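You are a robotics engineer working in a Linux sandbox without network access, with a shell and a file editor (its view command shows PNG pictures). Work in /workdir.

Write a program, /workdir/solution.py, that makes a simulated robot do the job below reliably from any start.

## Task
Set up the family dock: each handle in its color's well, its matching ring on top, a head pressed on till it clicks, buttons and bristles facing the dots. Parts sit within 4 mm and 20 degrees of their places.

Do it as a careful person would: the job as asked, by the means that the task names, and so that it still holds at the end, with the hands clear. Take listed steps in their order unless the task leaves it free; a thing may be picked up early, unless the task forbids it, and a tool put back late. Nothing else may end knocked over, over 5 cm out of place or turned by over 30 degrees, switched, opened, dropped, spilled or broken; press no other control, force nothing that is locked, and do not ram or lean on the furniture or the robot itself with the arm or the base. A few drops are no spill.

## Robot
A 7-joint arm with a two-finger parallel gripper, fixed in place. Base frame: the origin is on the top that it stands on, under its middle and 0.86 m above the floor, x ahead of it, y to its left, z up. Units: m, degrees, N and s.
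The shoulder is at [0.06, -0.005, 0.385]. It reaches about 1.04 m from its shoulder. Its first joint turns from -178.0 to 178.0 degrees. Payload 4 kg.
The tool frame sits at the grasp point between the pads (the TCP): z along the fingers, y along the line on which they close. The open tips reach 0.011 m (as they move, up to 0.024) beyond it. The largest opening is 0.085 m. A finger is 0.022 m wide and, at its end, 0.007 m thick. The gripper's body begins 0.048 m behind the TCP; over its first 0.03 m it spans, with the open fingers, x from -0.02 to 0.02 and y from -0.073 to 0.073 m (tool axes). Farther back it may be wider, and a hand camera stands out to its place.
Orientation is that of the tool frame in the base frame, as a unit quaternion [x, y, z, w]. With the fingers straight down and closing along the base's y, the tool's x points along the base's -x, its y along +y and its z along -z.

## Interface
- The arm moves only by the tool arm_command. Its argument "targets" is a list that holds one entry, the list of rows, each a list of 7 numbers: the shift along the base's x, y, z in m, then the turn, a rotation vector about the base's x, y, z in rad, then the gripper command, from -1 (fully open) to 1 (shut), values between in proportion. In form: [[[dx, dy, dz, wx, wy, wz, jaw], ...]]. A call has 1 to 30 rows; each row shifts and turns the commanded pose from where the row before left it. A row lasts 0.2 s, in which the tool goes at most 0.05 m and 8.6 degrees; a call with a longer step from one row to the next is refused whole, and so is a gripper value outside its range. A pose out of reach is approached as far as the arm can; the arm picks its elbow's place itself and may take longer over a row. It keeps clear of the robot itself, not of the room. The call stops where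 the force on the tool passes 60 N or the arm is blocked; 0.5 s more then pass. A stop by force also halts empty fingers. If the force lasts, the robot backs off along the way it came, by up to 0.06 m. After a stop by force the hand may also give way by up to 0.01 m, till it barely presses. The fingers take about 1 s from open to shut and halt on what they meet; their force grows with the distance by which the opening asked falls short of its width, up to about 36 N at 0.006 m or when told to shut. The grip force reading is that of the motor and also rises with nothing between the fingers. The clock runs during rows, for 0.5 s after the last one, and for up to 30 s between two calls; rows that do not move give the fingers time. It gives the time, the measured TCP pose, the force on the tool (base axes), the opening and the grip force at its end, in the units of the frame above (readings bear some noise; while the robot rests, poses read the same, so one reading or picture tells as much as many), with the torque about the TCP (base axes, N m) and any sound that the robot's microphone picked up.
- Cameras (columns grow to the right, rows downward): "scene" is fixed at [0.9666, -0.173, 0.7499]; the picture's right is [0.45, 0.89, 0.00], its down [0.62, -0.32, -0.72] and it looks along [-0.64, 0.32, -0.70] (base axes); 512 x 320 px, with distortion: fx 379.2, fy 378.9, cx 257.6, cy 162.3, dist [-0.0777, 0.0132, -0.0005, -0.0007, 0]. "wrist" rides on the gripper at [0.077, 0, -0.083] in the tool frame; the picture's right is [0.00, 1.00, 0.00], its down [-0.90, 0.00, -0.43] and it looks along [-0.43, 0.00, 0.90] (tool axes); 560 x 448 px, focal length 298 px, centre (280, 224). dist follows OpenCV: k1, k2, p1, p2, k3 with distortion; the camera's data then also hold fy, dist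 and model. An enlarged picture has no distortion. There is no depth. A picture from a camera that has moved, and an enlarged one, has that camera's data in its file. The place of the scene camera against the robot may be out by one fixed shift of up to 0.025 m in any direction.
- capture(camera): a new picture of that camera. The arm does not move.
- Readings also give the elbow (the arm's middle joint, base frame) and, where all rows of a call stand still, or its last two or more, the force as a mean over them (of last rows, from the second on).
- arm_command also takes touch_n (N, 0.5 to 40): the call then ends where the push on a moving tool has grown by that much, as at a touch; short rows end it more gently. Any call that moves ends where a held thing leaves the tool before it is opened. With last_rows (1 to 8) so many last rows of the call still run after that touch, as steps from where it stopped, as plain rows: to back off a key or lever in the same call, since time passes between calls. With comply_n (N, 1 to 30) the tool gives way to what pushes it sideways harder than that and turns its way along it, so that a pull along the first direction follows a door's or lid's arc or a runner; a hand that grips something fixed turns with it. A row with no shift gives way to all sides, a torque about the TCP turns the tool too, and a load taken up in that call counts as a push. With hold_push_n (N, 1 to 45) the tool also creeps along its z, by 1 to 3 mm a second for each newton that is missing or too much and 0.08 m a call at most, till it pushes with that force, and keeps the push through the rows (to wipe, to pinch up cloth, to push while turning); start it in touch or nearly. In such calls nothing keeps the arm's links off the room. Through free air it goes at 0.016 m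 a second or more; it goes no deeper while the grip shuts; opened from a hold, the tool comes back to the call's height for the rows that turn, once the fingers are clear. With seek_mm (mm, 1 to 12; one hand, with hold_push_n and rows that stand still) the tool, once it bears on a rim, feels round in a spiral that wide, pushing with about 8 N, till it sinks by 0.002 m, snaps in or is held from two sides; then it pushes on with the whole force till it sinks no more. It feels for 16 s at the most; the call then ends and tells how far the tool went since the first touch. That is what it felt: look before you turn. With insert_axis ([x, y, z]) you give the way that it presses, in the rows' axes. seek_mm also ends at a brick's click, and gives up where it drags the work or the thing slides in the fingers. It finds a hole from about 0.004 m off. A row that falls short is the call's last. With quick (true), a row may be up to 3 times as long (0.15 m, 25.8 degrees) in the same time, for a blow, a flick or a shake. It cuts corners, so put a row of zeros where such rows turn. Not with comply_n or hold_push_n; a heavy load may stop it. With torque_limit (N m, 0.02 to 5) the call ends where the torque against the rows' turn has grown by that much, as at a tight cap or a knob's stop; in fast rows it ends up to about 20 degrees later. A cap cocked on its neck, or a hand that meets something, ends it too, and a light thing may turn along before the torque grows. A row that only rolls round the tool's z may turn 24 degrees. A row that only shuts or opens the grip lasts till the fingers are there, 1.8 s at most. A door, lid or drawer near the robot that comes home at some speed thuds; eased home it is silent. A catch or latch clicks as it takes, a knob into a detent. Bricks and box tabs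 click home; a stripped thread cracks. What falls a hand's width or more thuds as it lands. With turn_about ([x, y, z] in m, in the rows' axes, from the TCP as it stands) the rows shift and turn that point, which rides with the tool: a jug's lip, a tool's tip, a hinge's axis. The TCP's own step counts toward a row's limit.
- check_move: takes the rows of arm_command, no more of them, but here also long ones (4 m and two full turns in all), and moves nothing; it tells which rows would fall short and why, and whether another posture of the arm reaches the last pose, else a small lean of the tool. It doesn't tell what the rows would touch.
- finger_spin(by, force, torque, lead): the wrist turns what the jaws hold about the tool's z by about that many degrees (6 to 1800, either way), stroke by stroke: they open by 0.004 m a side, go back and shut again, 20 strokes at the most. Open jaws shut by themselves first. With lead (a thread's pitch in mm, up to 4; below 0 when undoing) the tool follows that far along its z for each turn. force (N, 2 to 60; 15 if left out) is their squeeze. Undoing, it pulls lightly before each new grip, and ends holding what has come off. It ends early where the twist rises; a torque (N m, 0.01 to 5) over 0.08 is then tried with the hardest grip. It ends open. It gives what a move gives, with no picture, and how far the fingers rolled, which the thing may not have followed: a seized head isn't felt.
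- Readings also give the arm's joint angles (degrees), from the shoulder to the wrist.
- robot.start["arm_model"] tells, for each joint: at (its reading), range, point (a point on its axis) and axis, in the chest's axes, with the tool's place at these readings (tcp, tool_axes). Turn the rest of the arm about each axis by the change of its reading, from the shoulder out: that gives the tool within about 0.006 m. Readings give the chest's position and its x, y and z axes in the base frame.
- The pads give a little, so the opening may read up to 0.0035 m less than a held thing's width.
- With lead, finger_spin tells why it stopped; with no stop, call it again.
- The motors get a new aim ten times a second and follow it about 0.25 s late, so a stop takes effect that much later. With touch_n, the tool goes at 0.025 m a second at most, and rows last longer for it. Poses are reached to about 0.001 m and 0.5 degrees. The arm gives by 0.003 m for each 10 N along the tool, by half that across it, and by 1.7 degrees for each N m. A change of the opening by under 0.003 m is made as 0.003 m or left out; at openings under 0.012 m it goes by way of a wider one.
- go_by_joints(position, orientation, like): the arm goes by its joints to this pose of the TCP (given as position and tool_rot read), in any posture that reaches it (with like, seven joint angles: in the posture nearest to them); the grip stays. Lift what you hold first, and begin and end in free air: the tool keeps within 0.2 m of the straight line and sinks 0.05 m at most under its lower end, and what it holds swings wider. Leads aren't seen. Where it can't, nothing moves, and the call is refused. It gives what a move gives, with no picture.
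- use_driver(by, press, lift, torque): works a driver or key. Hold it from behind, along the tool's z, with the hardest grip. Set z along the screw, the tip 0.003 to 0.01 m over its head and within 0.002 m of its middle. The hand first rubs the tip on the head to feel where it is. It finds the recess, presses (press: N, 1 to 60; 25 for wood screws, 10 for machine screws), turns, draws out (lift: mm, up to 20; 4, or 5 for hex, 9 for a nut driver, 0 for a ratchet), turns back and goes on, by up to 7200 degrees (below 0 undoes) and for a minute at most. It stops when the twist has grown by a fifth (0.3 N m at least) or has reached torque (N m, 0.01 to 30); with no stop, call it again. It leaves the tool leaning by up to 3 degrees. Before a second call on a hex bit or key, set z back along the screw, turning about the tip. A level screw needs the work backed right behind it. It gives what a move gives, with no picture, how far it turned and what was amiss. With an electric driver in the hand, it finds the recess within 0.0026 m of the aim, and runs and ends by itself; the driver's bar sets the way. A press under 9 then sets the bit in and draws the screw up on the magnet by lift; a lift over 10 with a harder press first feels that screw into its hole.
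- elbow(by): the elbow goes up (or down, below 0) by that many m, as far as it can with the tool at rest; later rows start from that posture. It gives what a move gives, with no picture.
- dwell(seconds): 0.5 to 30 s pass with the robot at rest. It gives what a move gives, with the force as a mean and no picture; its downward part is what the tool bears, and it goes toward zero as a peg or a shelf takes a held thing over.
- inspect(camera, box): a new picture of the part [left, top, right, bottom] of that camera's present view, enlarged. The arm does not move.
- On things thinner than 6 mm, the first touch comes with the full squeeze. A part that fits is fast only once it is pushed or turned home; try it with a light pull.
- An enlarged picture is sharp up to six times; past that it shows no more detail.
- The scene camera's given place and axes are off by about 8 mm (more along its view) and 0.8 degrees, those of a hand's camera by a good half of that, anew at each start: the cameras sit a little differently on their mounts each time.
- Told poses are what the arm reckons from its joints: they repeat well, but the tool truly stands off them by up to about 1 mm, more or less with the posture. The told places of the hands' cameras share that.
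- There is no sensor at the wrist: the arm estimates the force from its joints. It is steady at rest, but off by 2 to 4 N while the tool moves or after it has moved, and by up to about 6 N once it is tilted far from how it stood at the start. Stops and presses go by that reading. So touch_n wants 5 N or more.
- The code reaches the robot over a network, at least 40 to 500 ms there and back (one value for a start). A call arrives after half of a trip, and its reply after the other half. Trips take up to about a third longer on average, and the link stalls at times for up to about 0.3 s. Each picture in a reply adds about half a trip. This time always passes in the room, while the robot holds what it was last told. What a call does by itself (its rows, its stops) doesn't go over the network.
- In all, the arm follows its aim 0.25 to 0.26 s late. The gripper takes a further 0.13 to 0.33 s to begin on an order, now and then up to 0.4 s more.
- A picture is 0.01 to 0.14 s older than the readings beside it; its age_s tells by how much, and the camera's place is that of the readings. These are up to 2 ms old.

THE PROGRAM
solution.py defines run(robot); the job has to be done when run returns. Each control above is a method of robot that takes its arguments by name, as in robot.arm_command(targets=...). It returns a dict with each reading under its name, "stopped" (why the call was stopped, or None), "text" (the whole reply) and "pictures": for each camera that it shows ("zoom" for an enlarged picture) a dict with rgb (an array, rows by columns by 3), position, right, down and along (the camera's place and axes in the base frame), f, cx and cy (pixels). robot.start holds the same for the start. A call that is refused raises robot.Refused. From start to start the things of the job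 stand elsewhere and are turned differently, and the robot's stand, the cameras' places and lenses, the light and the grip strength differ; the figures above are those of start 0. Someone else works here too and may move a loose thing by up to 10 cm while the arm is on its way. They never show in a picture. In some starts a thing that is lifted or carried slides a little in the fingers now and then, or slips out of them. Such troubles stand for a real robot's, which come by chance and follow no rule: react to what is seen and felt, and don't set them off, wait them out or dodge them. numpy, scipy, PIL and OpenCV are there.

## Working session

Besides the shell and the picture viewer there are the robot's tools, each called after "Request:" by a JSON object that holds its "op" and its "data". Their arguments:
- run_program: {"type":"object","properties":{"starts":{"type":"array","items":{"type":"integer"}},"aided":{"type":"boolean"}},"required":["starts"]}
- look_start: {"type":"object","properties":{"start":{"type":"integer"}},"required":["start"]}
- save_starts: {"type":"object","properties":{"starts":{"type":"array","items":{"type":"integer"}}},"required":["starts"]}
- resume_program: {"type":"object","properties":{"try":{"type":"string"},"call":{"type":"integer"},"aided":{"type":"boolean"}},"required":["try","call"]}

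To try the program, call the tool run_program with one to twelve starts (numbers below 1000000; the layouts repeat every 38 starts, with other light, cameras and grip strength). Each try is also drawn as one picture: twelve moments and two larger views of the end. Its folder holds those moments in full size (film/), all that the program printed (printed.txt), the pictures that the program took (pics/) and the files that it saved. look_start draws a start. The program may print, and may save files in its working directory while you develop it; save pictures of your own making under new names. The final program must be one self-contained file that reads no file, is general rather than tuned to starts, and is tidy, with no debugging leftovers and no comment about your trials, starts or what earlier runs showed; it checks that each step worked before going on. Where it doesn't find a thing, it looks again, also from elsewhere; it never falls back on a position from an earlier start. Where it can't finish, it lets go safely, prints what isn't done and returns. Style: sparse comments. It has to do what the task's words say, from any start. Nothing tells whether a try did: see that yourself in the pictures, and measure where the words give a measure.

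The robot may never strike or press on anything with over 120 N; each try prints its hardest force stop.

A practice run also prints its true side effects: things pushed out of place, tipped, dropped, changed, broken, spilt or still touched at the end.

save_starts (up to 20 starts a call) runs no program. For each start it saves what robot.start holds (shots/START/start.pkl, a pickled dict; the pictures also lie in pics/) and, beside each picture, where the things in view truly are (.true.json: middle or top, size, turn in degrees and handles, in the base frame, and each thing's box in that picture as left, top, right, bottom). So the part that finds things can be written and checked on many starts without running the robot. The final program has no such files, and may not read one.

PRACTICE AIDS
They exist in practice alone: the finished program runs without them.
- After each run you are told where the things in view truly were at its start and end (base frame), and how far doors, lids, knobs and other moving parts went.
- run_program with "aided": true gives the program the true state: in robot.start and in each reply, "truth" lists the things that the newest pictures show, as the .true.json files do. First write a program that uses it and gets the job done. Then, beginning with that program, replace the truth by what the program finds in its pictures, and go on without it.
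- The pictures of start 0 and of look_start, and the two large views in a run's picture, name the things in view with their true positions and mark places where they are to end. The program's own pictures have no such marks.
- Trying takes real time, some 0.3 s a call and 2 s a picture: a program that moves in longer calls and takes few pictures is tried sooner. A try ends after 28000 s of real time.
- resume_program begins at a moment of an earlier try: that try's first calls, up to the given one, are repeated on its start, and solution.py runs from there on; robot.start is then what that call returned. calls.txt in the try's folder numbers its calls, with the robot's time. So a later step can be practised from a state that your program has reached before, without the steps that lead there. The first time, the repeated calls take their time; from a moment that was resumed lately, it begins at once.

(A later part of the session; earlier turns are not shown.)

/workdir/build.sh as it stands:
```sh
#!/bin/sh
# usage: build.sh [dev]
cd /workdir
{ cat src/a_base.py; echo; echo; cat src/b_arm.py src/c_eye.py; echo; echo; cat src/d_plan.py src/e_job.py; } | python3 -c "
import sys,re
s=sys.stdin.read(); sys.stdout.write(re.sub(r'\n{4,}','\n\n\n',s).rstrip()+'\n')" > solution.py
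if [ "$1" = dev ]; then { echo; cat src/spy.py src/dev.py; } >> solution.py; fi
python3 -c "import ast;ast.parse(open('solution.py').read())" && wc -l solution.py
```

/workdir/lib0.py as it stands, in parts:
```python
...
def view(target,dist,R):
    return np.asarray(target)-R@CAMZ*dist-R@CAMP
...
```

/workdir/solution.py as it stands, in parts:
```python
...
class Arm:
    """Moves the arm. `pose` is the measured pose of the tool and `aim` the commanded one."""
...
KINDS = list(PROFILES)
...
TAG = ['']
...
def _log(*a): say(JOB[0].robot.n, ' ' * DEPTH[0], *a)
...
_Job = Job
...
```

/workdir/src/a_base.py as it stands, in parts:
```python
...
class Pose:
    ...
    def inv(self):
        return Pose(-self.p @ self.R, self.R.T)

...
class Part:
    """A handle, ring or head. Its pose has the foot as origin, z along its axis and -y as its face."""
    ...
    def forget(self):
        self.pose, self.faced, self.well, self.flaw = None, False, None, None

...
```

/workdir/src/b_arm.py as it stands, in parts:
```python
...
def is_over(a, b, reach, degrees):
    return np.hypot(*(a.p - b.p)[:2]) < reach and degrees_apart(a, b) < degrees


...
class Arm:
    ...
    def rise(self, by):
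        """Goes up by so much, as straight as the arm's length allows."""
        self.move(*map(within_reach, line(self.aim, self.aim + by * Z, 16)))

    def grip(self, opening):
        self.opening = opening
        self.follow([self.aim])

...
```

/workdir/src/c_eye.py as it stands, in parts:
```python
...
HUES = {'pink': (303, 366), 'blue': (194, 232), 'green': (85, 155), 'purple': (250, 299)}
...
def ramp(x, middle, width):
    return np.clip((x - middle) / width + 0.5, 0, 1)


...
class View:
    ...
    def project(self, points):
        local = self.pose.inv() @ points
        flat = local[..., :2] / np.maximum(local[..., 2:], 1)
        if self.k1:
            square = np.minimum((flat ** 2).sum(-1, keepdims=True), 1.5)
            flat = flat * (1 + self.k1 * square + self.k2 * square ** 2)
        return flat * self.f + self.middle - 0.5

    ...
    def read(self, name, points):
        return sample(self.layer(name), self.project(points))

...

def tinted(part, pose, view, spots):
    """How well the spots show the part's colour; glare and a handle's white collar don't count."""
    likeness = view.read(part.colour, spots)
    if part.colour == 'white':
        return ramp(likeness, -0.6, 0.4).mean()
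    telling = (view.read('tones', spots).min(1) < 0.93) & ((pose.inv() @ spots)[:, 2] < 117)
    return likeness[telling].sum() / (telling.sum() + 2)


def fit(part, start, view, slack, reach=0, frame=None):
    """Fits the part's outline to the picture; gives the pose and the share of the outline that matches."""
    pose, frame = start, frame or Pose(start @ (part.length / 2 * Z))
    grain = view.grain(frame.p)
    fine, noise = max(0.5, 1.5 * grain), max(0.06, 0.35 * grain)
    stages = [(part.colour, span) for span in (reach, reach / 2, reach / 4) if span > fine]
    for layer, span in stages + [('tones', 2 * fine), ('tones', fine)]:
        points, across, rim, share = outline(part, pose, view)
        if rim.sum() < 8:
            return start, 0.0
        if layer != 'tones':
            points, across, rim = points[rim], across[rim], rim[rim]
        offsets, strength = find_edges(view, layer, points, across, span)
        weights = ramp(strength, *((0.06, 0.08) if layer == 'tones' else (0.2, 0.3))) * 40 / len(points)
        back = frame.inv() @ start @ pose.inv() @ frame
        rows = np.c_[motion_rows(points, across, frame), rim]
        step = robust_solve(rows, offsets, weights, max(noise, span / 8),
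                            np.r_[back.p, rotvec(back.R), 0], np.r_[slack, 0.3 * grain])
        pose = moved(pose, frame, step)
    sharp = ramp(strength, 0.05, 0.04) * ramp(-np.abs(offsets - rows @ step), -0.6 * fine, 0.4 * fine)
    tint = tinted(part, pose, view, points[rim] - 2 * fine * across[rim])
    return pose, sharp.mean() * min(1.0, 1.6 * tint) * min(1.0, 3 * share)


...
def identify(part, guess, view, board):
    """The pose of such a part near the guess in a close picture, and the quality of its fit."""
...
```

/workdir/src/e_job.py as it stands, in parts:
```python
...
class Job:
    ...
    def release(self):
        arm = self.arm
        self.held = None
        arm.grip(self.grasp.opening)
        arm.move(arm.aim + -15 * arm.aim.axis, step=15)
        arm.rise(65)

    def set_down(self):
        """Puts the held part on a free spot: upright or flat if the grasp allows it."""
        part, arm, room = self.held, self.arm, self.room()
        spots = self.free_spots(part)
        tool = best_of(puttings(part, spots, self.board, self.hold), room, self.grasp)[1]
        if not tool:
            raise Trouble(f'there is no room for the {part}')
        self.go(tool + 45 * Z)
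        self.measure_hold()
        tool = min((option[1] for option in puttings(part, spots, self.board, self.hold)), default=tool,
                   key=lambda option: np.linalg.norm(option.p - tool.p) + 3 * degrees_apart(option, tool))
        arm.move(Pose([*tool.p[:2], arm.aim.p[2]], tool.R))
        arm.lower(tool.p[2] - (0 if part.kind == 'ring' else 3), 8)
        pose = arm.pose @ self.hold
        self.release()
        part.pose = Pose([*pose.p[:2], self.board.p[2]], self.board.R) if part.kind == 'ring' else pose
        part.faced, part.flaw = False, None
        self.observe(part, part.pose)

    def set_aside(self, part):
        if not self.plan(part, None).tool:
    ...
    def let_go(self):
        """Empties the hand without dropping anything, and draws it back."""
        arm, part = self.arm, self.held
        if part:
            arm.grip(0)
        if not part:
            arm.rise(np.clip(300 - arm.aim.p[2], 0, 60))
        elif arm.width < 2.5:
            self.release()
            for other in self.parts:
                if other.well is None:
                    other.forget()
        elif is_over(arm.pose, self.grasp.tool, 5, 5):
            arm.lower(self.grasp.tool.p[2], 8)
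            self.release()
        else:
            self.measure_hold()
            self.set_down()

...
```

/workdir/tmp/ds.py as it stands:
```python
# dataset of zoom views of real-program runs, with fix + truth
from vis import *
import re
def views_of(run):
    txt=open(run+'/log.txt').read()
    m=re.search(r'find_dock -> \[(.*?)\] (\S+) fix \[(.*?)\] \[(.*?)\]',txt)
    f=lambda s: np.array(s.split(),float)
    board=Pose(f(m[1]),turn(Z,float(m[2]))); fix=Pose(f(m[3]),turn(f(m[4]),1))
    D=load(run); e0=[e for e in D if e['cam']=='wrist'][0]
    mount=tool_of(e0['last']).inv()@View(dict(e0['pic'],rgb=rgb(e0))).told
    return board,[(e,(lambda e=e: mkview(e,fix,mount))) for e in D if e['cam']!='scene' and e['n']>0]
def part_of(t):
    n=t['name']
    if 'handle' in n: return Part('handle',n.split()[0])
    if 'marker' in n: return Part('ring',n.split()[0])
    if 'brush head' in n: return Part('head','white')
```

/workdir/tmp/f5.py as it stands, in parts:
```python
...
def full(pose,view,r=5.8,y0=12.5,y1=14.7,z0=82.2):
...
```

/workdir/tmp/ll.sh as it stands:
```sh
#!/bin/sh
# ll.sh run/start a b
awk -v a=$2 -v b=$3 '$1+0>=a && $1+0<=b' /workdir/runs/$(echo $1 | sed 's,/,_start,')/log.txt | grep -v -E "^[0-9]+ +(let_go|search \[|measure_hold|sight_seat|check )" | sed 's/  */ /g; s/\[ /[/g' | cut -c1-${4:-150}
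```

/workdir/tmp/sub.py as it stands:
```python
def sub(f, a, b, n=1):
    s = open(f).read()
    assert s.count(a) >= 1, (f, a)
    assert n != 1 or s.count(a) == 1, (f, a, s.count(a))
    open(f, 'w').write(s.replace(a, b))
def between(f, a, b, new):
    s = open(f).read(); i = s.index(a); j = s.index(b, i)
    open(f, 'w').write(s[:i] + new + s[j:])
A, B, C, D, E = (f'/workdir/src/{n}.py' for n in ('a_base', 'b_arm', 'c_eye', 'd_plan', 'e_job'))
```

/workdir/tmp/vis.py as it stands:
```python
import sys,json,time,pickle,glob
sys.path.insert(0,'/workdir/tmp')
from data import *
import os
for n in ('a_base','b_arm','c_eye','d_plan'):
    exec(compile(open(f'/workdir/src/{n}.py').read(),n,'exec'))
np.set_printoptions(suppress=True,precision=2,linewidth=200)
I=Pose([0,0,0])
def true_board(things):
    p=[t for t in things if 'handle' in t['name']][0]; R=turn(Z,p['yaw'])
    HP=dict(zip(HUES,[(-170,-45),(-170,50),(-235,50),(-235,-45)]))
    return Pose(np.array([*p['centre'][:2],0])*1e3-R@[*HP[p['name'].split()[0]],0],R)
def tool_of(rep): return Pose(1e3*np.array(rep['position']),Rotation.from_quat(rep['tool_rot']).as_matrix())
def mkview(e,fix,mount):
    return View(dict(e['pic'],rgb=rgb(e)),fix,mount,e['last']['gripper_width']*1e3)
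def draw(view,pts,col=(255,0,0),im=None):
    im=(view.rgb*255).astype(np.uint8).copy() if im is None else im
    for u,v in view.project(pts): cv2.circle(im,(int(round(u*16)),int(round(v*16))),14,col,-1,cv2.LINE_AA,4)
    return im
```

```bash
cd /workdir && python3 - <<'EOF'
exec(open('tmp/sub.py').read())
between(C, "def tinted(", "def fit(", '''def tinted(part, pose, view, spots):
    """How well the spots show the part's colour; glare and a handle's white collar don't count against it."""
    if part.colour == 'white':
        return ramp(view.read('white', spots), -0.6, 0.4).mean()
    spots = spots[(pose.inv() @ spots)[:, 2] < 117]
    if not len(spots):
        return 0.0
    own, clear = view.read(part.colour, spots), view.read('tones', spots).max(1) < 0.97
    if max(view.read(colour, spots) @ clear for colour in HUES) > own @ clear + 2:
        return 0.0
    telling = clear | (own > 0.5)
    return own @ telling / (telling.sum() + 2)


''')
sub(E, """            self.release()
            for other in self.parts:
                if other.well is None:
                    other.forget()
        elif is_over(arm.pose, self.grasp.tool, 5, 5):
""", """            self.release()
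            for other in self.parts:
                if other is part or (carried and other.well is None):
                    other.forget()
        elif not carried:
""")
sub(E, """        arm, part = self.arm, self.held
        if part:
            arm.grip(0)
        if not part:
            arm.rise(np.clip(300 - arm.aim.p[2], 0, 60))
        elif arm.width < 2.5:
""", """        arm, part = self.arm, self.held
        if not part:
            arm.rise(np.clip(300 - arm.aim.p[2], 0, 60))
            return
        carried = not is_over(arm.pose, self.grasp.tool, 5, 5)
        arm.grip(0)
        if arm.width < 2.5:
""")
EOF
cd tmp; cat > t25.py <<'E'
from ds import *
import sys
np.set_printoptions(suppress=True,precision=1)
rng=np.random.default_rng(0)
for r in sys.argv[1:]:
    B,V=views_of('/workdir/runs/'+r); res=[]
    for e,mk in V:
        if e['cam']!='zoom' or not e['tag'].startswith(('search','install','set_aside','measure')): continue
        v=mk(); T=[t for t in e['truth'] if 'marker' in t['name']]
        if not T: continue
        t=min(T,key=lambda t:np.linalg.norm(v.project(np.array(t['centre'])*1e3)-v.size/2)); c=np.array(t['centre'])*1e3
        if np.linalg.norm(v.project(c)-v.size/2)>60 or c[2]>30: continue
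        p=part_of(t); g=Pose(c-p.length/2*Z+np.r_[rng.uniform(-2,2,2),0],B.R)
        pose,q=identify(p,g,v,B)
        d=np.linalg.norm(pose@(p.length/2*Z)-c) if pose else 99
        wrong=max(fit(Part('ring',k),pose,v,np.full(6,.01))[1] for k in HUES if k!=p.colour) if pose else 0
        res.append(f"{min(q,.99):.2f}"[1:]+(f'({e["n"]}:d{d:.0f})' if d>3 or q<.7 else '')+(f'[w{wrong:.2f} {e["n"]}]' if wrong>.3 else ''))
    print(r,*res)
E
python3 t25.py 015_start0 015_start12 016_start12 016_start33 016_start1 > o1.txt 2>&1 & python3 t25.py 015_start9 015_start22 016_start4 016_start29 016_start8 > o2.txt 2>&1; wait; cat o1.txt o2.txt; cd ..; tmp/ll.sh 016/1 92 118 140
```

```text
015_start0 .98 .99 .97 .99 .60(101:d29) .99 .99 .98 .98 .97 .99 .96 .98
015_start12 .94 .93 .75 .97 .96 .86 .86 .97 .99 .99 .65(199:d5)
016_start12 .94 .93 .75 .97 .98 .94 .94 .85 .74 .99 .99 .99 .96 .67(175:d5) .96 .89 .98 .95 .96 .91
016_start33 .97 .98 .97 .88 .00(104:d99) .99 .99 .98 .98 .99 .89 .97 .87 .99 .99
016_start1 .98 .98 .92 .95 .89 .94 .99 .93 .97 .96 .99 .98
015_start9 .89 .93(29:d3) .91 .88(31:d9) .00(47:d99) .99 .98 .98 .99 .88 .95 .97 .67(193:d9) .99
015_start22 .96 .98 .88 .89 .36(75:d23) .97 .97 .88 .99 .98 .98
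016_start4 .98 .76(29:d3) .92 .51(31:d56) .93 .99 .99 .99 .99 .99
016_start29 .95 .81(28:d17) .95 .91 .91 .97 .99 .99 .99 .97 .99
016_start8 .96 .96 .85 .89 .98 .00(101:d99) .99 .97 .91 .99 .98 .98 .98 .99 .98 .99 .99 .70(207:d9) .98 .98 .99 .99 .98 .98 .99 .99 .99 .98 .98 .71(267:d9) .98 .99 .98 .99 .98
92 identify green handle q0.95 c[-234.4 50.4 84. ] t0 y-0 | true d[0.3 1. 0.1] t0 y-0
92 facing -4
92 approach -> cost 4 yaw -49 lean 0 open 40.0 at [-0. 0. 41.1] q[90. 30. -19. 113. 15. 39. -118.]
94 lower -> -0.1 side [0.6 -0.3] F[-0.2 -0.7 -0.3] w40.0
95 grip -> 0 w24.0
98 !! Trouble the green handle does not sit right in the fingers
99 grip -> 0 w10.8
100 facing 0
100 in_hand green handle q0.76 d[-1. -1.1 32.9] a1.0/1 c[28.5 39.6 127.8] t1 y-0 | true d[-0.3 1.3 0.3] t0 y-0
100 set_down
103 facing -13
103 in_hand green handle q0.87 d[-2. 0.1 -1.2] a1.2/1 c[-120.3 -159.9 117.9] t1 y-15 | true d[0.4 0.7 -0.8] t1 y-15
105 lower -> 4.4 side [-0.1 0.5] F[-0.1 -0.6 0.6] w10.8
106 grip -> 40.0 w40.0
109 identify green handle q0.91 c[-120.1 -162. 72. ] t0 y-15 | true d[0.9 0.7 0.1] t0 y-15
109 facing None
109 install purple handle 3
112 identify purple handle q0.89 c[-235.5 -44.7 84. ] t0 y-0 | true d[0.9 1.4 0.1] t0 y-0
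112 facing 0
112 approach -> cost 0 yaw -75 lean 0 open 40.0 at [-0. 0. 41.1] q[83. 22. -15. 127. 10. 32. -135.]
114 lower -> -0.5 side [0. -0.] F[0.7 -0.1 -0.8] w40.0
115 grip -> 0 w24.3
```

```bash
cd /workdir && cat > src/faults.py <<'E'


# ---- development only: lets parts fall on purpose to exercise the recoveries
import random as _rnd
_F = dict(rng=None, armed=False, todo=None)
_go0, _rows0 = _Job.go, Arm._rows
def _go(self, goal):
    if _F['rng'] is None:
        _F['rng'] = _rnd.Random(int(abs(self.robot.start['pictures']['wrist']['rgb'].astype(int).sum())))
        _F['todo'] = {k: _F['rng'].randrange(4) for k in KINDS}
    if self.held and TAG[0].startswith('install'):
        _F['todo'][self.held.kind] -= 1
        _F['armed'] = _F['todo'][self.held.kind] == -1
        if _F['armed']: _log('FAULT', self.held)
    try: _go0(self, goal)
    finally: _F['armed'] = False
_follow0 = Arm.follow
def _follow(self, path, **o):
    if _F['armed']:
        _F['armed'] = False
        k = _F['rng'].randrange(len(path) // 4, len(path) - 1)
        _follow0(self, path[:k], **o)
        self.opening = self.width + 8
        _follow0(self, path[k:k + 1] * 2)
        self.opening = 0
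        return 'the held thing left the tool (on purpose)'
    return _follow0(self, path, **o)
_Job.go, Arm.follow = _go, _follow
E
sed -i 's#^python3 -c "import ast#if [ "$2" = faults ]; then cat src/faults.py >> solution.py; fi\npython3 -c "import ast#' build.sh && ./build.sh dev faults
```

```text
1735 solution.py
```

Request:
{"op": "run_program", "data": {"starts": [46,41,43,48,51,54], "aided": true}}

```text
start 46: the program ran to its end; ended at 1188 s after 852 calls; force stops 0; side effects: none; picture: runs/017_start46/film.png
truly, at the start (base frame, m): pink brush handle middle [0.31, 0.2, 0.084], turned 0.0 degrees; pink marker ring middle [0.457, 0.217, 0.016], turned -149.0 degrees; blue brush handle middle [0.31, 0.295, 0.084], turned 0.0 degrees; blue marker ring middle [0.322, 0.34, 0.016], turned -61.0 degrees; green brush handle middle [0.245, 0.295, 0.084], turned 0.0 degrees; green marker ring middle [0.478, 0.358, 0.004], turned 19.0 degrees; purple brush handle middle [0.245, 0.2, 0.084], turned 0.0 degrees; purple marker ring middle [0.359, 0.217, 0.016], turned 60.0 degrees; new brush head middle [0.65, 0.178, 0.05], turned 0.0 degrees; new brush head middle [0.715, 0.178, 0.05], turned 0.0 degrees; new brush head middle [0.65, 0.322, 0.05], turned 0.0 degrees; new brush head middle [0.715, 0.322, 0.05], turned 0.0 degrees
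truly, at the end (base frame, m): pink brush handle middle [0.397, 0.285, 0.094], turned 14.0 degrees; pink marker ring middle [0.397, 0.286, 0.144], turned 6.0 degrees; blue brush handle middle [0.452, 0.285, 0.094], turned 7.0 degrees; blue marker ring middle [0.453, 0.286, 0.144], turned 170.0 degrees; green brush handle middle [0.508, 0.286, 0.094], turned 2.0 degrees; green marker ring middle [0.509, 0.286, 0.144], turned -112.0 degrees; purple brush handle middle [0.563, 0.286, 0.094], turned 2.0 degrees; purple marker ring middle [0.564, 0.287, 0.144], turned 16.0 degrees; new brush head middle [0.453, 0.284, 0.186], turned 7.0 degrees; new brush head middle [0.397, 0.284, 0.186], turned 8.0 degrees; new brush head middle [0.593, 0.297, 0.082], turned 44.0 degrees; new brush head middle [0.509, 0.284, 0.186], turned 4.0 degrees; family dock middle [0.48, 0.278, 0.028], turned 0.0 degrees; toothbrush parts board middle [0.48, 0.245, 0.015], turned 0.0 degrees; shaker start key middle [0.435, 0.41, 0.035], slid to -0.0 (shut 0.0, open 0.003); shaker cradle middle [0.452, 0.455, 0.049], turned to -0.0 degrees (shut 0.0, open 8.0)
truly, parts that move: shaker start key slides from 0 (shut) to 3 (open) mm: -0 at the start, -0 to -0 on the way, -0 at the end; shaker cradle turns from 0 (shut) to 8 (open) degrees: -0 at the start, -0 to -0 on the way, -0 at the end; charger switch turns from 0 (shut) to 50 (open) degrees: -0 at the start, -0 to -0 on the way, -0 at the end; brush washer key slides from 0 (shut) to 3 (open) mm: -0 at the start, -0 to -0 on the way, -0 at the end
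Trouble: the arm did not arrive (the held thing left the tool (on purpose))
Trouble: the purple handle is no longer where it was
Trouble: the arm did not arrive (the held thing left the tool (on purpose))
Trouble: the green ring is no longer where it was
Trouble: the pink ring is no longer where it was
Trouble: the arm did not arrive (the held thing left the tool (on purpose))
Trouble: the hand cannot get at the white head
Trouble: the hand cannot get at the white head
Trouble: the hand cannot get at the white head
Trouble: the hand cannot get at the white head
Trouble: the hand cannot get at the white head
Trouble: the hand cannot get at the white head
Trouble: the white head is no longer where it was
Trouble: the hand cannot get at the white head
Trouble: the hand cannot get at the white head
Trouble: the hand cannot get at the white head
Trouble: the hand cannot get at the white head
Trouble: the hand cannot get at the white head
Trouble: the hand cannot get at the white head
Not done: the white head is not in its seat

start 41: the program ran to its end; ended at 875 s after 482 calls; force stops 0; side effects: none; picture: runs/017_start41/film.png
truly, at the start (base frame, m): pink brush handle middle [0.31, 0.2, 0.084], turned 0.0 degrees; pink marker ring middle [0.645, 0.236, 0.016], turned 121.0 degrees; blue brush handle middle [0.31, 0.295, 0.084], turned 0.0 degrees; blue marker ring middle [0.397, 0.165, 0.016], turned 162.0 degrees; green brush handle middle [0.245, 0.295, 0.084], turned 0.0 degrees; green marker ring middle [0.591, 0.166, 0.016], turned -16.0 degrees; purple brush handle middle [0.245, 0.2, 0.084], turned 0.0 degrees; purple marker ring middle [0.354, 0.191, 0.016], turned 10.0 degrees; new brush head middle [0.65, 0.178, 0.05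], turned 0.0 degrees; new brush head middle [0.715, 0.178, 0.05], turned 0.0 degrees; new brush head middle [0.65, 0.322, 0.05], turned 0.0 degrees; new brush head middle [0.715, 0.322, 0.05], turned 0.0 degrees; battery charger plug middle [0.28, 0.677, 0.192], turned 0.0 degrees; nail lamp timer key middle [0.062, 0.448, 0.086], slid to -0.0 (shut 0.0, open 0.003); brush washer plug middle [0.34, 0.677, 0.192], turned 0.0 degrees; nail lamp middle [0.09, 0.433, 0.042], turned 0.0 degrees
truly, at the end (base frame, m): pink brush handle middle [0.396, 0.285, 0.094], turned 0.0 degrees; pink marker ring middle [0.397, 0.285, 0.144], turned 117.0 degrees; blue brush handle middle [0.452, 0.285, 0.094], turned 1.0 degrees; blue marker ring middle [0.452, 0.285, 0.144], turned -141.0 degrees; green brush handle middle [0.508, 0.285, 0.094], turned 8.0 degrees; green marker ring middle [0.508, 0.285, 0.144], turned -70.0 degrees; purple brush handle middle [0.564, 0.286, 0.094], turned 2.0 degrees; purple marker ring middle [0.499, 0.262, 0.048], turned -138.0 degrees; new brush head middle [0.508, 0.284, 0.186], turned 13.0 degrees; new brush head middle [0.715, 0.178, 0.05], turned 0.0 degrees; new brush head middle [0.452, 0.283, 0.186], turned -7.0 degrees; new brush head middle [0.396, 0.283, 0.186], turned 0.0 degrees; family dock middle [0.48, 0.278, 0.028], turned 0.0 degrees; toothbrush parts board middle [0.48, 0.245, 0.015], turned 0.0 degrees; shaker start key middle [0.435, 0.41, 0.035], slid to -0.0 (shut 0.0, open 0.003); shaker cradle middle [0.452, 0.455, 0.049], turned to -0.0 degrees (shut 0.0, open 8.0)
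truly, parts that move: nail lamp timer key slides from 0 (shut) to 3 (open) mm: -0 at the start, -0 to -0 on the way, -0 at the end; shaker cradle turns from 0 (shut) to 8 (open) degrees: -0 at the start, -0 to -0 on the way, -0 at the end; shaker start key slides from 0 (shut) to 3 (open) mm: -0 at the start, -0 to -0 on the way, -0 at the end; charger switch turns from 0 (shut) to 50 (open) degrees: -0 at the start, -0 to -0 on the way, -0 at the end; brush washer key slides from 0 (shut) to 3 (open) mm: -0 at the start, -0 to -0 on the way, -0 at the end
Trouble: the arm did not arrive (the held thing left the tool (on purpose))
Trouble: the arm did not arrive (the held thing left the tool (on purpose))
Trouble: the hand cannot get at the purple ring
Trouble: the hand cannot get at the purple ring
Trouble: the hand cannot get at the purple ring
Trouble: the hand cannot get at the purple ring
Trouble: the hand cannot get at the purple ring
Trouble: the hand cannot get at the purple ring
Trouble: the hand cannot get at the purple ring
Trouble: the hand cannot get at the purple ring
Trouble: the hand cannot get at the purple ring
Trouble: the hand cannot get at the purple ring
Trouble: the hand cannot get at the purple ring
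Trouble: the hand cannot get at the purple ring
Trouble: the hand cannot get at the purple ring
Trouble: the arm did not arrive (the held thing left the tool (on purpose))
Not done: the purple ring is not in its seat; the white head is not in its seat

start 43: the program ran to its end; ended at 1384 s after 888 calls; force stops 0; side effects: none; picture: runs/017_start43/film.png
truly, at the start (base frame, m): pink brush handle middle [0.078, 0.361, 0.084], turned 45.0 degrees; pink marker ring middle [0.029, 0.538, 0.004], turned 65.0 degrees; blue brush handle middle [0.011, 0.428, 0.084], turned 45.0 degrees; blue marker ring middle [0.326, 0.658, 0.016], turned 127.0 degrees; green brush handle middle [-0.035, 0.382, 0.084], turned 45.0 degrees; green marker ring middle [0.154, 0.412, 0.016], turned 28.0 degrees; purple brush handle middle [0.032, 0.315, 0.084], turned 45.0 degrees; purple marker ring middle [0.283, 0.626, 0.016], turned 64.0 degrees; new brush head middle [0.334, 0.585, 0.05], turned 45.0 degrees; new brush head middle [0.38, 0.631, 0.05], turned 45.0 degrees; new brush head middle [0.232, 0.687, 0.05], turned 45.0 degrees; new brush head middle [0.278, 0.733, 0.05], turned 45.0 degrees; family dock middle [0.143, 0.536, 0.028], turned 45.0 degrees; toothbrush parts board middle [0.166, 0.513, 0.015], turned 45.0 degrees; shaker start key middle [0.018, 0.598, 0.035], slid to -0.0 (shut 0.0, open 0.003); shaker cradle middle [-0.002, 0.641, 0.049], turned to -0.0 degrees (shut 0.0, open 8.0)
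truly, at the end (base frame, m): pink brush handle middle [0.079, 0.483, 0.094], turned 46.0 degrees; pink marker ring middle [0.079, 0.483, 0.144], turned 35.0 degrees; blue brush handle middle [0.119, 0.522, 0.094], turned 47.0 degrees; blue marker ring middle [0.119, 0.522, 0.144], turned -9.0 degrees; green brush handle middle [0.158, 0.562, 0.094], turned 47.0 degrees; green marker ring middle [0.158, 0.562, 0.144], turned 66.0 degrees; purple brush handle middle [0.235, 0.362, 0.012], turned 139.0 degrees; purple marker ring middle [0.283, 0.627, 0.016], turned 64.0 degrees; new brush head middle [0.12, 0.521, 0.186], turned 49.0 degrees; new brush head middle [0.159, 0.561, 0.186], turned 58.0 degrees; new brush head middle [0.323, 0.442, 0.038], turned 54.0 degrees; new brush head middle [0.166, 0.582, 0.082], turned 92.0 degrees; family dock middle [0.143, 0.536, 0.028], turned 45.0 degrees; toothbrush parts board middle [0.166, 0.513, 0.015], turned 45.0 degrees; shaker start key middle [0.018, 0.598, 0.035], slid to -0.0 (shut 0.0, open 0.003); shaker cradle middle [-0.002, 0.641, 0.049], turned to -0.0 degrees (shut 0.0, open 8.0)
truly, parts that move: shaker start key slides from 0 (shut) to 3 (open) mm: -0 at the start, -0 to -0 on the way, -0 at the end; shaker cradle turns from 0 (shut) to 8 (open) degrees: -0 at the start, -0 to -0 on the way, -0 at the end; brush washer key slides from 0 (shut) to 3 (open) mm: -0 at the start, -0 to -0 on the way, -0 at the end; charger switch turns from 0 (shut) to 50 (open) degrees: -0 at the start, -0 to -0 on the way, -0 at the end; nail lamp timer key slides from 0 (shut) to 3 (open) mm: -0 at the start, -0 to -0 on the way, -0 at the end
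Trouble: the arm did not arrive (the held thing left the tool (on purpose))
Trouble: there is no room for the purple handle
Trouble: there is no room for the purple handle
Trouble: there is no room for the purple handle
Trouble: there is no room for the purple handle
Trouble: there is no room for the purple handle
Trouble: there is no room for the purple handle
Trouble: there is no room for the purple handle
Trouble: there is no room for the purple handle
Trouble: there is no room for the purple handle
Trouble: there is no room for the purple handle
Trouble: there is no room for the purple handle
Trouble: there is no room for the purple handle
Trouble: the pink ring does not sit right in the fingers
Trouble: the arm did not arrive (the held thing left the tool (on purpose))
Trouble: the pink ring is no longer where it was
Trouble: the pink ring is no longer where it was
Trouble: the pink handle is no longer where it was
Trouble: the pink handle is no longer where it was
Trouble: the pink ring is no longer where it was
Trouble: the hand cannot get at the pink ring
Trouble: the pink ring was not found
Trouble: the pink ring was not found
Trouble: the arm did not arrive (the held thing left the tool (on purpose))
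Not done: the purple handle is not in its seat; the pink ring is not in its seat; the purple ring is not in its seat; the white head is not in its seat; the white head is not in its seat

start 48: the program ran to its end; ended at 1230 s after 714 calls; force stops 0; side effects: none; picture: runs/017_start48/film.png
truly, at the start (base frame, m): pink brush handle middle [0.113, 0.325, 0.084], turned 45.0 degrees; pink marker ring middle [0.03, 0.472, 0.004], turned -68.0 degrees; blue brush handle middle [0.046, 0.392, 0.084], turned 45.0 degrees; blue marker ring middle [0.296, 0.527, 0.016], turned 180.0 degrees; green brush handle middle [0.0, 0.346, 0.084], turned 45.0 degrees; green marker ring middle [0.226, 0.381, 0.016], turned 74.0 degrees; purple brush handle middle [0.067, 0.279, 0.084], turned 45.0 degrees; purple marker ring middle [0.135, 0.551, 0.016], turned 125.0 degrees; new brush head middle [0.37, 0.55, 0.05], turned 45.0 degrees; new brush head middle [0.416, 0.596, 0.05], turned 45.0 degrees; new brush head middle [0.268, 0.651, 0.05], turned 45.0 degrees; new brush head middle [0.314, 0.697, 0.05], turned 45.0 degrees; toothbrush parts board middle [0.202, 0.477, 0.015], turned 45.0 degrees; family dock middle [0.178, 0.501, 0.028], turned 45.0 degrees
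truly, at the end (base frame, m): pink brush handle middle [0.114, 0.447, 0.094], turned 45.0 degrees; pink marker ring middle [0.114, 0.447, 0.144], turned -173.0 degrees; blue brush handle middle [0.153, 0.487, 0.094], turned 42.0 degrees; blue marker ring middle [0.153, 0.487, 0.144], turned -102.0 degrees; green brush handle middle [0.193, 0.526, 0.094], turned 47.0 degrees; green marker ring middle [0.193, 0.527, 0.144], turned 24.0 degrees; purple brush handle middle [0.145, 0.461, 0.116], turned 42.0 degrees; purple marker ring middle [0.135, 0.551, 0.016], turned 125.0 degrees; new brush head middle [0.278, 0.322, 0.038], turned 48.0 degrees; new brush head middle [0.416, 0.596, 0.05], turned 45.0 degrees; new brush head middle [0.194, 0.525, 0.186], turned 54.0 degrees; new brush head middle [0.361, 0.41, 0.038], turned 68.0 degrees; family dock middle [0.178, 0.501, 0.028], turned 45.0 degrees; toothbrush parts board middle [0.202, 0.477, 0.015], turned 45.0 degrees; shaker start key middle [0.053, 0.562, 0.035], slid to -0.0 (shut 0.0, open 0.003); shaker cradle middle [0.033, 0.606, 0.049], turned to -0.0 degrees (shut 0.0, open 8.0)
truly, parts that move: shaker start key slides from 0 (shut) to 3 (open) mm: -0 at the start, -0 to -0 on the way, -0 at the end; shaker cradle turns from 0 (shut) to 8 (open) degrees: -0 at the start, -0 to -0 on the way, -0 at the end; charger switch turns from 0 (shut) to 50 (open) degrees: -0 at the start, -0 to -0 on the way, -0 at the end; brush washer key slides from 0 (shut) to 3 (open) mm: -0 at the start, -0 to -0 on the way, -0 at the end
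Trouble: the arm did not arrive (the held thing left the tool (on purpose))
Trouble: the hand cannot get at the blue handle
Trouble: the hand cannot get at the blue handle
Trouble: the hand cannot get at the blue handle
Trouble: the hand cannot get at the blue handle
Trouble: the hand cannot get at the blue handle
Trouble: the hand cannot get at the blue handle
Trouble: the hand cannot get at the blue handle
Trouble: the hand cannot get at the blue handle
Trouble: the hand cannot get at the blue handle
Trouble: the hand cannot get at the blue handle
Trouble: the hand cannot get at the blue handle
Trouble: the hand cannot get at the blue handle
Trouble: the hand cannot get at the blue handle
Not done: the purple handle is not in its seat; the purple ring is not in its seat; the white head is not in its seat; the white head is not in its seat; the white head is not in its seat

start 51: the program ran to its end; ended at 1106 s after 713 calls; force stops 0; side effects: none; picture: runs/017_start51/film.png
truly, at the start (base frame, m): pink brush handle middle [0.26, 0.2, 0.084], turned 0.0 degrees; pink marker ring middle [0.513, 0.132, 0.004], turned -148.0 degrees; blue brush handle middle [0.26, 0.295, 0.084], turned 0.0 degrees; blue marker ring middle [0.598, 0.233, 0.016], turned 160.0 degrees; green brush handle middle [0.195, 0.295, 0.084], turned 0.0 degrees; green marker ring middle [0.697, 0.221, 0.016], turned 46.0 degrees; purple brush handle middle [0.195, 0.2, 0.084], turned 0.0 degrees; new brush head middle [0.6, 0.177, 0.05], turned 0.0 degrees; new brush head middle [0.665, 0.178, 0.05], turned 0.0 degrees; new brush head middle [0.6, 0.321, 0.05], turned 0.0 degrees; new brush head middle [0.665, 0.322, 0.05], turned 0.0 degrees; family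 dock middle [0.43, 0.278, 0.028], turned 0.0 degrees; toothbrush parts board middle [0.43, 0.245, 0.015], turned 0.0 degrees; brush washer key middle [0.57, 0.41, 0.038], slid to -0.0 (shut 0.0, open 0.003); shaker start key middle [0.385, 0.41, 0.035], slid to -0.0 (shut 0.0, open 0.003); shaker cradle middle [0.402, 0.455, 0.049], turned to -0.0 degrees (shut 0.0, open 8.0)
truly, at the end (base frame, m): pink brush handle middle [0.346, 0.285, 0.094], turned -1.0 degrees; pink marker ring middle [0.346, 0.285, 0.144], turned 45.0 degrees; blue brush handle middle [0.403, 0.285, 0.094], turned 2.0 degrees; blue marker ring middle [0.403, 0.286, 0.144], turned 174.0 degrees; green brush handle middle [0.458, 0.285, 0.094], turned 4.0 degrees; green marker ring middle [0.458, 0.285, 0.144], turned 113.0 degrees; purple brush handle middle [0.513, 0.285, 0.094], turned 3.0 degrees; purple marker ring middle [0.514, 0.285, 0.144], turned 96.0 degrees; new brush head middle [0.403, 0.284, 0.186], turned 8.0 degrees; new brush head middle [0.458, 0.283, 0.186], turned 14.0 degrees; new brush head middle [0.514, 0.284, 0.186], turned 8.0 degrees; new brush head middle [0.43, 0.149, 0.017], turned -172.0 degrees; family dock middle [0.43, 0.278, 0.028], turned 0.0 degrees; toothbrush parts board middle [0.43, 0.245, 0.015], turned 0.0 degrees; shaker start key middle [0.385, 0.41, 0.035], slid to -0.0 (shut 0.0, open 0.003); shaker cradle middle [0.402, 0.455, 0.049], turned to -0.0 degrees (shut 0.0, open 8.0)
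truly, parts that move: brush washer key slides from 0 (shut) to 3 (open) mm: -0 at the start, -0 to -0 on the way, -0 at the end; shaker start key slides from 0 (shut) to 3 (open) mm: -0 at the start, -0 to -0 on the way, -0 at the end; shaker cradle turns from 0 (shut) to 8 (open) degrees: -0 at the start, -0 to -0 on the way, -0 at the end; charger switch turns from 0 (shut) to 50 (open) degrees: -0 at the start, -0 to -0 on the way, -0 at the end; soap drawer slides from 0 (shut) to 630 (open) mm: 0 at the start, 0 to 0 on the way, 0 at the end; nail lamp timer key slides from 0 (shut) to 3 (open) mm: -0 at the start, -0 to -0 on the way, -0 at the end; flosser switch turns from 0 (shut) to 50 (open) degrees: -0 at the start, -0 to -0 on the way, -0 at the end
Trouble: the arm did not arrive (the held thing left the tool (on purpose))
Trouble: the pink ring was not found
Trouble: the pink handle is no longer where it was
Trouble: the pink ring is no longer where it was
Trouble: the pink handle is no longer where it was
Trouble: the pink ring is no longer where it was
Trouble: the pink ring was not found
Trouble: the arm did not arrive (the held thing left the tool (on purpose))
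Not done: the pink ring is not in its seat; the white head does not face its dot; the white head is not in its seat

start 54: the program ran to its end; ended at 1932 s after 1162 calls; force stops 0; side effects: none; picture: runs/017_start54/film.png
truly, at the start (base frame, m): pink brush handle middle [0.31, 0.2, 0.084], turned 0.0 degrees; pink marker ring middle [0.734, 0.246, 0.016], turned 12.0 degrees; blue brush handle middle [0.31, 0.295, 0.084], turned 0.0 degrees; blue marker ring middle [0.348, 0.131, 0.004], turned -169.0 degrees; green brush handle middle [0.245, 0.295, 0.084], turned 0.0 degrees; green marker ring middle [0.74, 0.131, 0.004], turned 21.0 degrees; purple brush handle middle [0.245, 0.2, 0.084], turned 0.0 degrees; purple marker ring middle [0.656, 0.259, 0.016], turned 106.0 degrees; new brush head middle [0.65, 0.178, 0.05], turned 0.0 degrees; new brush head middle [0.715, 0.178, 0.05], turned 0.0 degrees; new brush head middle [0.65, 0.322, 0.05], turned 0.0 degrees; new brush head middle [0.715, 0.322, 0.05], turned 0.0 degrees; nail lamp timer key middle [0.062, 0.448, 0.086], slid to -0.0 (shut 0.0, open 0.003); battery charger plug middle [0.28, 0.677, 0.192], turned 0.0 degrees; nail lamp middle [0.09, 0.433, 0.042], turned 0.0 degrees; brush washer plug middle [0.34, 0.677, 0.192], turned 0.0 degrees
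truly, at the end (base frame, m): pink brush handle middle [0.396, 0.286, 0.094], turned 9.0 degrees; pink marker ring middle [0.396, 0.287, 0.144], turned -131.0 degrees; blue brush handle middle [0.54, 0.085, 0.072], turned -15.0 degrees; blue marker ring middle [0.539, 0.085, 0.122], turned 45.0 degrees; green brush handle middle [0.507, 0.286, 0.094], turned 0.0 degrees; green marker ring middle [0.508, 0.285, 0.144], turned 67.0 degrees; purple brush handle middle [0.564, 0.286, 0.094], turned -1.0 degrees; purple marker ring middle [0.565, 0.286, 0.144], turned -45.0 degrees; new brush head middle [0.396, 0.284, 0.186], turned 8.0 degrees; new brush head middle [0.508, 0.284, 0.186], turned 7.0 degrees; new brush head middle [0.565, 0.284, 0.186], turned 7.0 degrees; new brush head middle [0.573, 0.213, 0.02], turned 47.0 degrees; family dock middle [0.48, 0.278, 0.028], turned 0.0 degrees; toothbrush parts board middle [0.48, 0.245, 0.015], turned 0.0 degrees; shaker start key middle [0.435, 0.41, 0.035], slid to -0.0 (shut 0.0, open 0.003); shaker cradle middle [0.452, 0.455, 0.049], turned to -0.0 degrees (shut 0.0, open 8.0)
truly, parts that move: nail lamp timer key slides from 0 (shut) to 3 (open) mm: -0 at the start, -0 to -0 on the way, -0 at the end; shaker start key slides from 0 (shut) to 3 (open) mm: -0 at the start, -0 to -0 on the way, -0 at the end; shaker cradle turns from 0 (shut) to 8 (open) degrees: -0 at the start, -0 to -0 on the way, -0 at the end; charger switch turns from 0 (shut) to 50 (open) degrees: -0 at the start, -0 to -0 on the way, -0 at the end; brush washer key slides from 0 (shut) to 3 (open) mm: -0 at the start, -0 to -0 on the way, -0 at the end; flosser switch turns from 0 (shut) to 50 (open) degrees: -0 at the start, -0 to -0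 on the way, -0 at the end
Trouble: the arm did not arrive (the held thing left the tool (on purpose))
Trouble: the arm did not arrive (the held thing left the tool (on purpose))
Trouble: the green ring is no longer where it was
Trouble: the blue ring is no longer where it was
Trouble: the blue ring is no longer where it was
Trouble: the blue ring is no longer where it was
Trouble: the blue ring is no longer where it was
Trouble: the blue ring is no longer where it was
Trouble: the blue ring is no longer where it was
Trouble: the face of the blue handle does not show
Trouble: the blue handle is not all the way down
Trouble: the blue ring is no longer where it was
Trouble: the blue ring is no longer where it was
Trouble: the blue ring is no longer where it was
Trouble: the blue handle is no longer where it was
Trouble: the blue ring is no longer where it was
Trouble: the blue handle is no longer where it was
Trouble: the face of the blue handle does not show
Trouble: the blue handle is no longer where it was
Trouble: the blue ring is no longer where it was
Trouble: the face of the blue handle does not show
Trouble: the face of the blue handle does not show
Trouble: the arm did not arrive (the held thing left the tool (on purpose))
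Not done: the blue handle is not in its seat; the blue ring is not in its seat; the white head is not in its seat
```

```bash
cd /workdir; cat > tmp/after.sh <<'E'
#!/bin/sh
# after.sh run/start from count [regex]
awk -v a=$2 '$1+0>=a' /workdir/runs/$(echo $1 | sed 's,/,_start,')/log.txt | grep -E "${4:-identify|FAULT|!!|approach|in_hand|grip -> 0|set_|install|judge -> [a-z]|#}" | sed 's/  */ /g; s/\[ /[/g; s/ q\[.*//; s/identify/id/; s/| true//' | head -$3 | cut -c1-120
E
chmod +x tmp/after.sh; for s in 46 41 43 48 51 54; do echo $s $(grep -h FAULT runs/017_start$s/log.txt | sed 's/  */ /g' | tr '\n' ';'); done; echo; tmp/after.sh 017/43 95 14; echo; tmp/after.sh 017/51 0 14 'pink ring'
```

```text
46 96 FAULT purple handle;253 FAULT pink ring;450 FAULT white head;
41 44 FAULT pink handle;259 FAULT purple ring;363 FAULT white head;
43 98 FAULT purple handle;373 FAULT pink ring;796 FAULT white head;
48 98 FAULT purple handle;
51 126 FAULT pink ring;591 FAULT white head;
54 82 FAULT green handle;185 FAULT blue ring;1052 FAULT white head;

97 grip -> 0 w24.1
98 FAULT purple handle
101 # None thud [-0.6, 1.1, -1.4]
101 !! Trouble the arm did not arrive (the held thing left the tool (on purpose))
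102 grip -> 0 w0.0
109 id purple handle q0.38 c[177.5 43.6 22.7] t83 y-81  d[25.6 2.4 2.2] t91 y100
110 id purple handle q0.96 c[202. 45. 25.8] t92 y98  d[1.1 1. -0.8] t91 y100
111 id blue ring q0.98 c[215.8 -10.1 16. ] t0 y-0  d[-0.1 -0.5 -0.1] t0 y82
112 id green ring q0.92 c[-79.2 -62.6 16. ] t0 y0  d[-0.7 -0.1 -0.1] t0 y-17
113 id purple ring q0.98 c[162.8 -2.1 16. ] t0 y0  d[0.6 0.1 -0.1] t0 y19
114 id white head q0.30 c[180. -60.4 2.4] t54 y-76  d[-10.2 -7.4 47.5] t0 y-0
115 id white head q0.09 c[-67.9 -70.7 49.5] t0 y0  d[237.7 2.8 0.4] t0 y-0
116 id white head q0.33 c[104.7 -37.3 82.9] t80 y-2  d[65. -30.5 -33. ] t0 y-0
117 id white head q1.00 c[234.8 -66.1 49.5] t0 y0  d[0. -1.8 0.4] t0 y-0

28 id pink ring q0.93 c[83.4 -113.7 4. ] t0 y-0  d[-0.9 0.3 0.6] t0 y-148
118 install pink ring 0
122 id pink ring q0.91 c[82.3 -113.3 4. ] t0 y-0  d[0.6 0.1 0.6] t0 y-148
126 FAULT pink ring
137 id pink ring q0.27 c[-82.4 18.4 41.9] t71 y-110  d[-0.6 22.6 102.7] t0 y45
138 id pink ring q0.00 none
139 id pink ring q0.00 none
158 id pink ring q0.36 c[-87.3 63.9 77.5] t86 y-160  d[4.3 -23. 67.1] t0 y45
171 id pink ring q0.22 c[-88.6 9. 33.6] t82 y51  d[5.6 31.9 111. ] t0 y45
179 id pink ring q0.23 c[-76.4 11.3 23.7] t82 y-54  d[-6.6 29.6 120.9] t0 y45
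183 id pink ring q0.33 c[-75.4 30.1 55.9] t68 y-144  d[-7.5 10.8 88.7] t0 y45
184 id pink ring q0.28 c[-84.9 16.3 41.9] t67 y-91  d[1.9 24.6 102.7] t0 y45
189 id pink ring q0.44 c[137.8 210.4 41.9] t71 y130  d[-220.8 -169.5 102.7] t0 y45
190 id pink ring q0.33 c[-95. 50. 63.6] t79 y71  d[12. -9. 81.] t0 y45
```

```bash
cd /workdir && tmp/after.sh 017/43 128 16; echo; tmp/after.sh 017/48 98 200 'handle|!!|#' | head -22; echo; tmp/after.sh 017/48 480 300 '!!|set_aside|install|approach|in_hand|search' | tail -32
```

```text
128 id white head q0.91 c[169.8 77.9 49.5] t0 y2  d[0. -1.5 0.4] t0 y-0
128 approach -> cost 17 yaw -62 lean 0 open 30.0 at [0. -0. -7.]
131 grip -> 0 w14.8
132 set_down
135 in_hand white head q0.90 d[0. 0.3 0. ] a0.0/0 c[59.7 -160.6 82. ] t0 y0  d[0.4 -1.2 -0.1] t1 y10
141 id white head q0.94 c[60.5 -159.9 37.5] t0 y0  d[0.2 -1.1 0.4] t0 y9
144 id purple handle q0.88 c[204. 45.6 25.5] t90 y99  d[-1. 0.4 -0.6] t91 y100
144 approach -> cost 37 yaw 7 lean 15 open 43.0 at [0. 0. 16.5]
148 grip -> 0 w24.9
149 set_down
152 in_hand purple handle q0.88 d[-1.6 0.4 0.9] a0.1/0 c[-61.2 -160.1 57.3] t90 y-89  d[-0.3 -0.1 0.6] t91 y92
158 id purple handle q0.93 c[-58.9 -157.2 13.5] t90 y-92  d[-1.3 -0.2 -0.6] t91 y97
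158 set_aside purple handle
161 id purple handle q0.84 c[-58.7 -157.1 16.7] t87 y-59  d[-1.5 -0.4 -3.8] t91 y97
161 approach -> cost 31 yaw -0 lean 0 open 43.0 at [15. 0. 13.3]
165 grip -> 0 w25.2

98 FAULT purple handle
101 # None thud [-0.9, -1.8, -0.7]
101 !! Trouble the arm did not arrive (the held thing left the tool (on purpose))
109 id purple handle q0.66 c[-52.7 30.2 116.8] t4 y-180  d[1.2 -1.5 -1.6] t0 y-4
145 set_aside purple handle
145 !! Trouble the hand cannot get at the blue handle
146 set_aside purple handle
146 !! Trouble the hand cannot get at the blue handle
147 set_aside purple handle
147 !! Trouble the hand cannot get at the blue handle
148 set_aside purple handle
148 !! Trouble the hand cannot get at the blue handle
149 set_aside purple handle
149 !! Trouble the hand cannot get at the blue handle
150 set_aside purple handle
150 !! Trouble the hand cannot get at the blue handle
151 set_aside purple handle
151 !! Trouble the hand cannot get at the blue handle
152 set_aside purple handle
152 !! Trouble the hand cannot get at the blue handle
153 set_aside purple handle
153 !! Trouble the hand cannot get at the blue handle

517 approach -> cost 0 yaw -90 lean 0 open 30.0 at [0. -0. -7.]
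524 in_hand white head q0.94 d[-0. -0.3 0. ] a0.1/0 c[-60. -159.9 82.4] t0 y-0  d[0.8 -3.2 -0.2] t0 y1
530 set_aside white head
533 approach -> cost 0 yaw -90 lean 0 open 30.0 at [0. 0. -7.]
540 in_hand white head q0.93 d[0. -0.3 0.4] a0.0/0 c[-59.7 -159.9 82.3] t0 y0  d[0.6 -3.1 -0.1] t0 y2
546 set_aside white head
549 approach -> cost 0 yaw -90 lean 0 open 30.0 at [0. 0. -7.]
556 in_hand white head q0.93 d[-0. -0.3 0.5] a0.1/0 c[-60.6 -160.1 81.7] t0 y-0  d[1.4 -3. -0.5] t0 y2
562 set_aside white head
565 approach -> cost 0 yaw -90 lean 0 open 30.0 at [0. 0. -7.]
572 in_hand white head q0.96 d[0. -0.3 0. ] a0.0/0 c[-59.6 -159.6 82.5] t0 y-0  d[1.1 -2.7 -0.3] t0 y1
578 set_aside white head
581 approach -> cost 0 yaw -86 lean 0 open 30.0 at [0. 0. -7.]
588 in_hand white head q0.96 d[0.1 -0.3 -0.2] a0.0/0 c[-60.2 -159.7 82.2] t0 y0  d[0.4 -2.6 -1. ] t0 y-3
594 set_aside white head
597 approach -> cost 0 yaw -90 lean 0 open 30.0 at [0. 0. -7.]
604 in_hand white head q0.99 d[0. -0.3 0.3] a0.0/0 c[-59.6 -159.7 82.1] t0 y0  d[0.5 -3.3 0.1] t0 y-3
610 set_aside white head
613 approach -> cost 0 yaw -90 lean 0 open 30.0 at [0. -0. -7.]
620 in_hand white head q0.97 d[-0. -0.2 0.1] a0.0/0 c[-59.8 -159.7 82.3] t0 y-0  d[0.6 -3.3 -0.1] t0 y-4
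626 set_aside white head
629 approach -> cost 0 yaw -96 lean 0 open 30.0 at [0. 0. -7.]
636 in_hand white head q0.97 d[0. -0.3 0.2] a0.0/0 c[-59.8 -160.1 82.5] t0 y0  d[0.6 -3. -0.3] t0 y2
642 set_aside white head
645 approach -> cost 0 yaw -90 lean 0 open 30.0 at [0. -0. -7.]
652 in_hand white head q0.95 d[0. -0.3 0.2] a0.1/0 c[-60.2 -159.8 82.3] t0 y0  d[0.3 -2.5 -0.1] t0 y2
658 set_aside white head
661 approach -> cost 0 yaw -90 lean 0 open 30.0 at [0. 0. -7.]
668 in_hand white head q0.92 d[-0. -0.3 -0.2] a0.1/0 c[-59.7 -160. 82.6] t0 y0  d[0.6 -3. -0.4] t0 y2
674 set_aside white head
677 approach -> cost 0 yaw -90 lean 0 open 30.0 at [0. 0. -7.]
684 in_hand white head q0.93 d[0. -0.3 0.1] a0.0/0 c[-59.8 -160. 82.4] t0 y0  d[0.6 -3. -1.2] t0 y2
```

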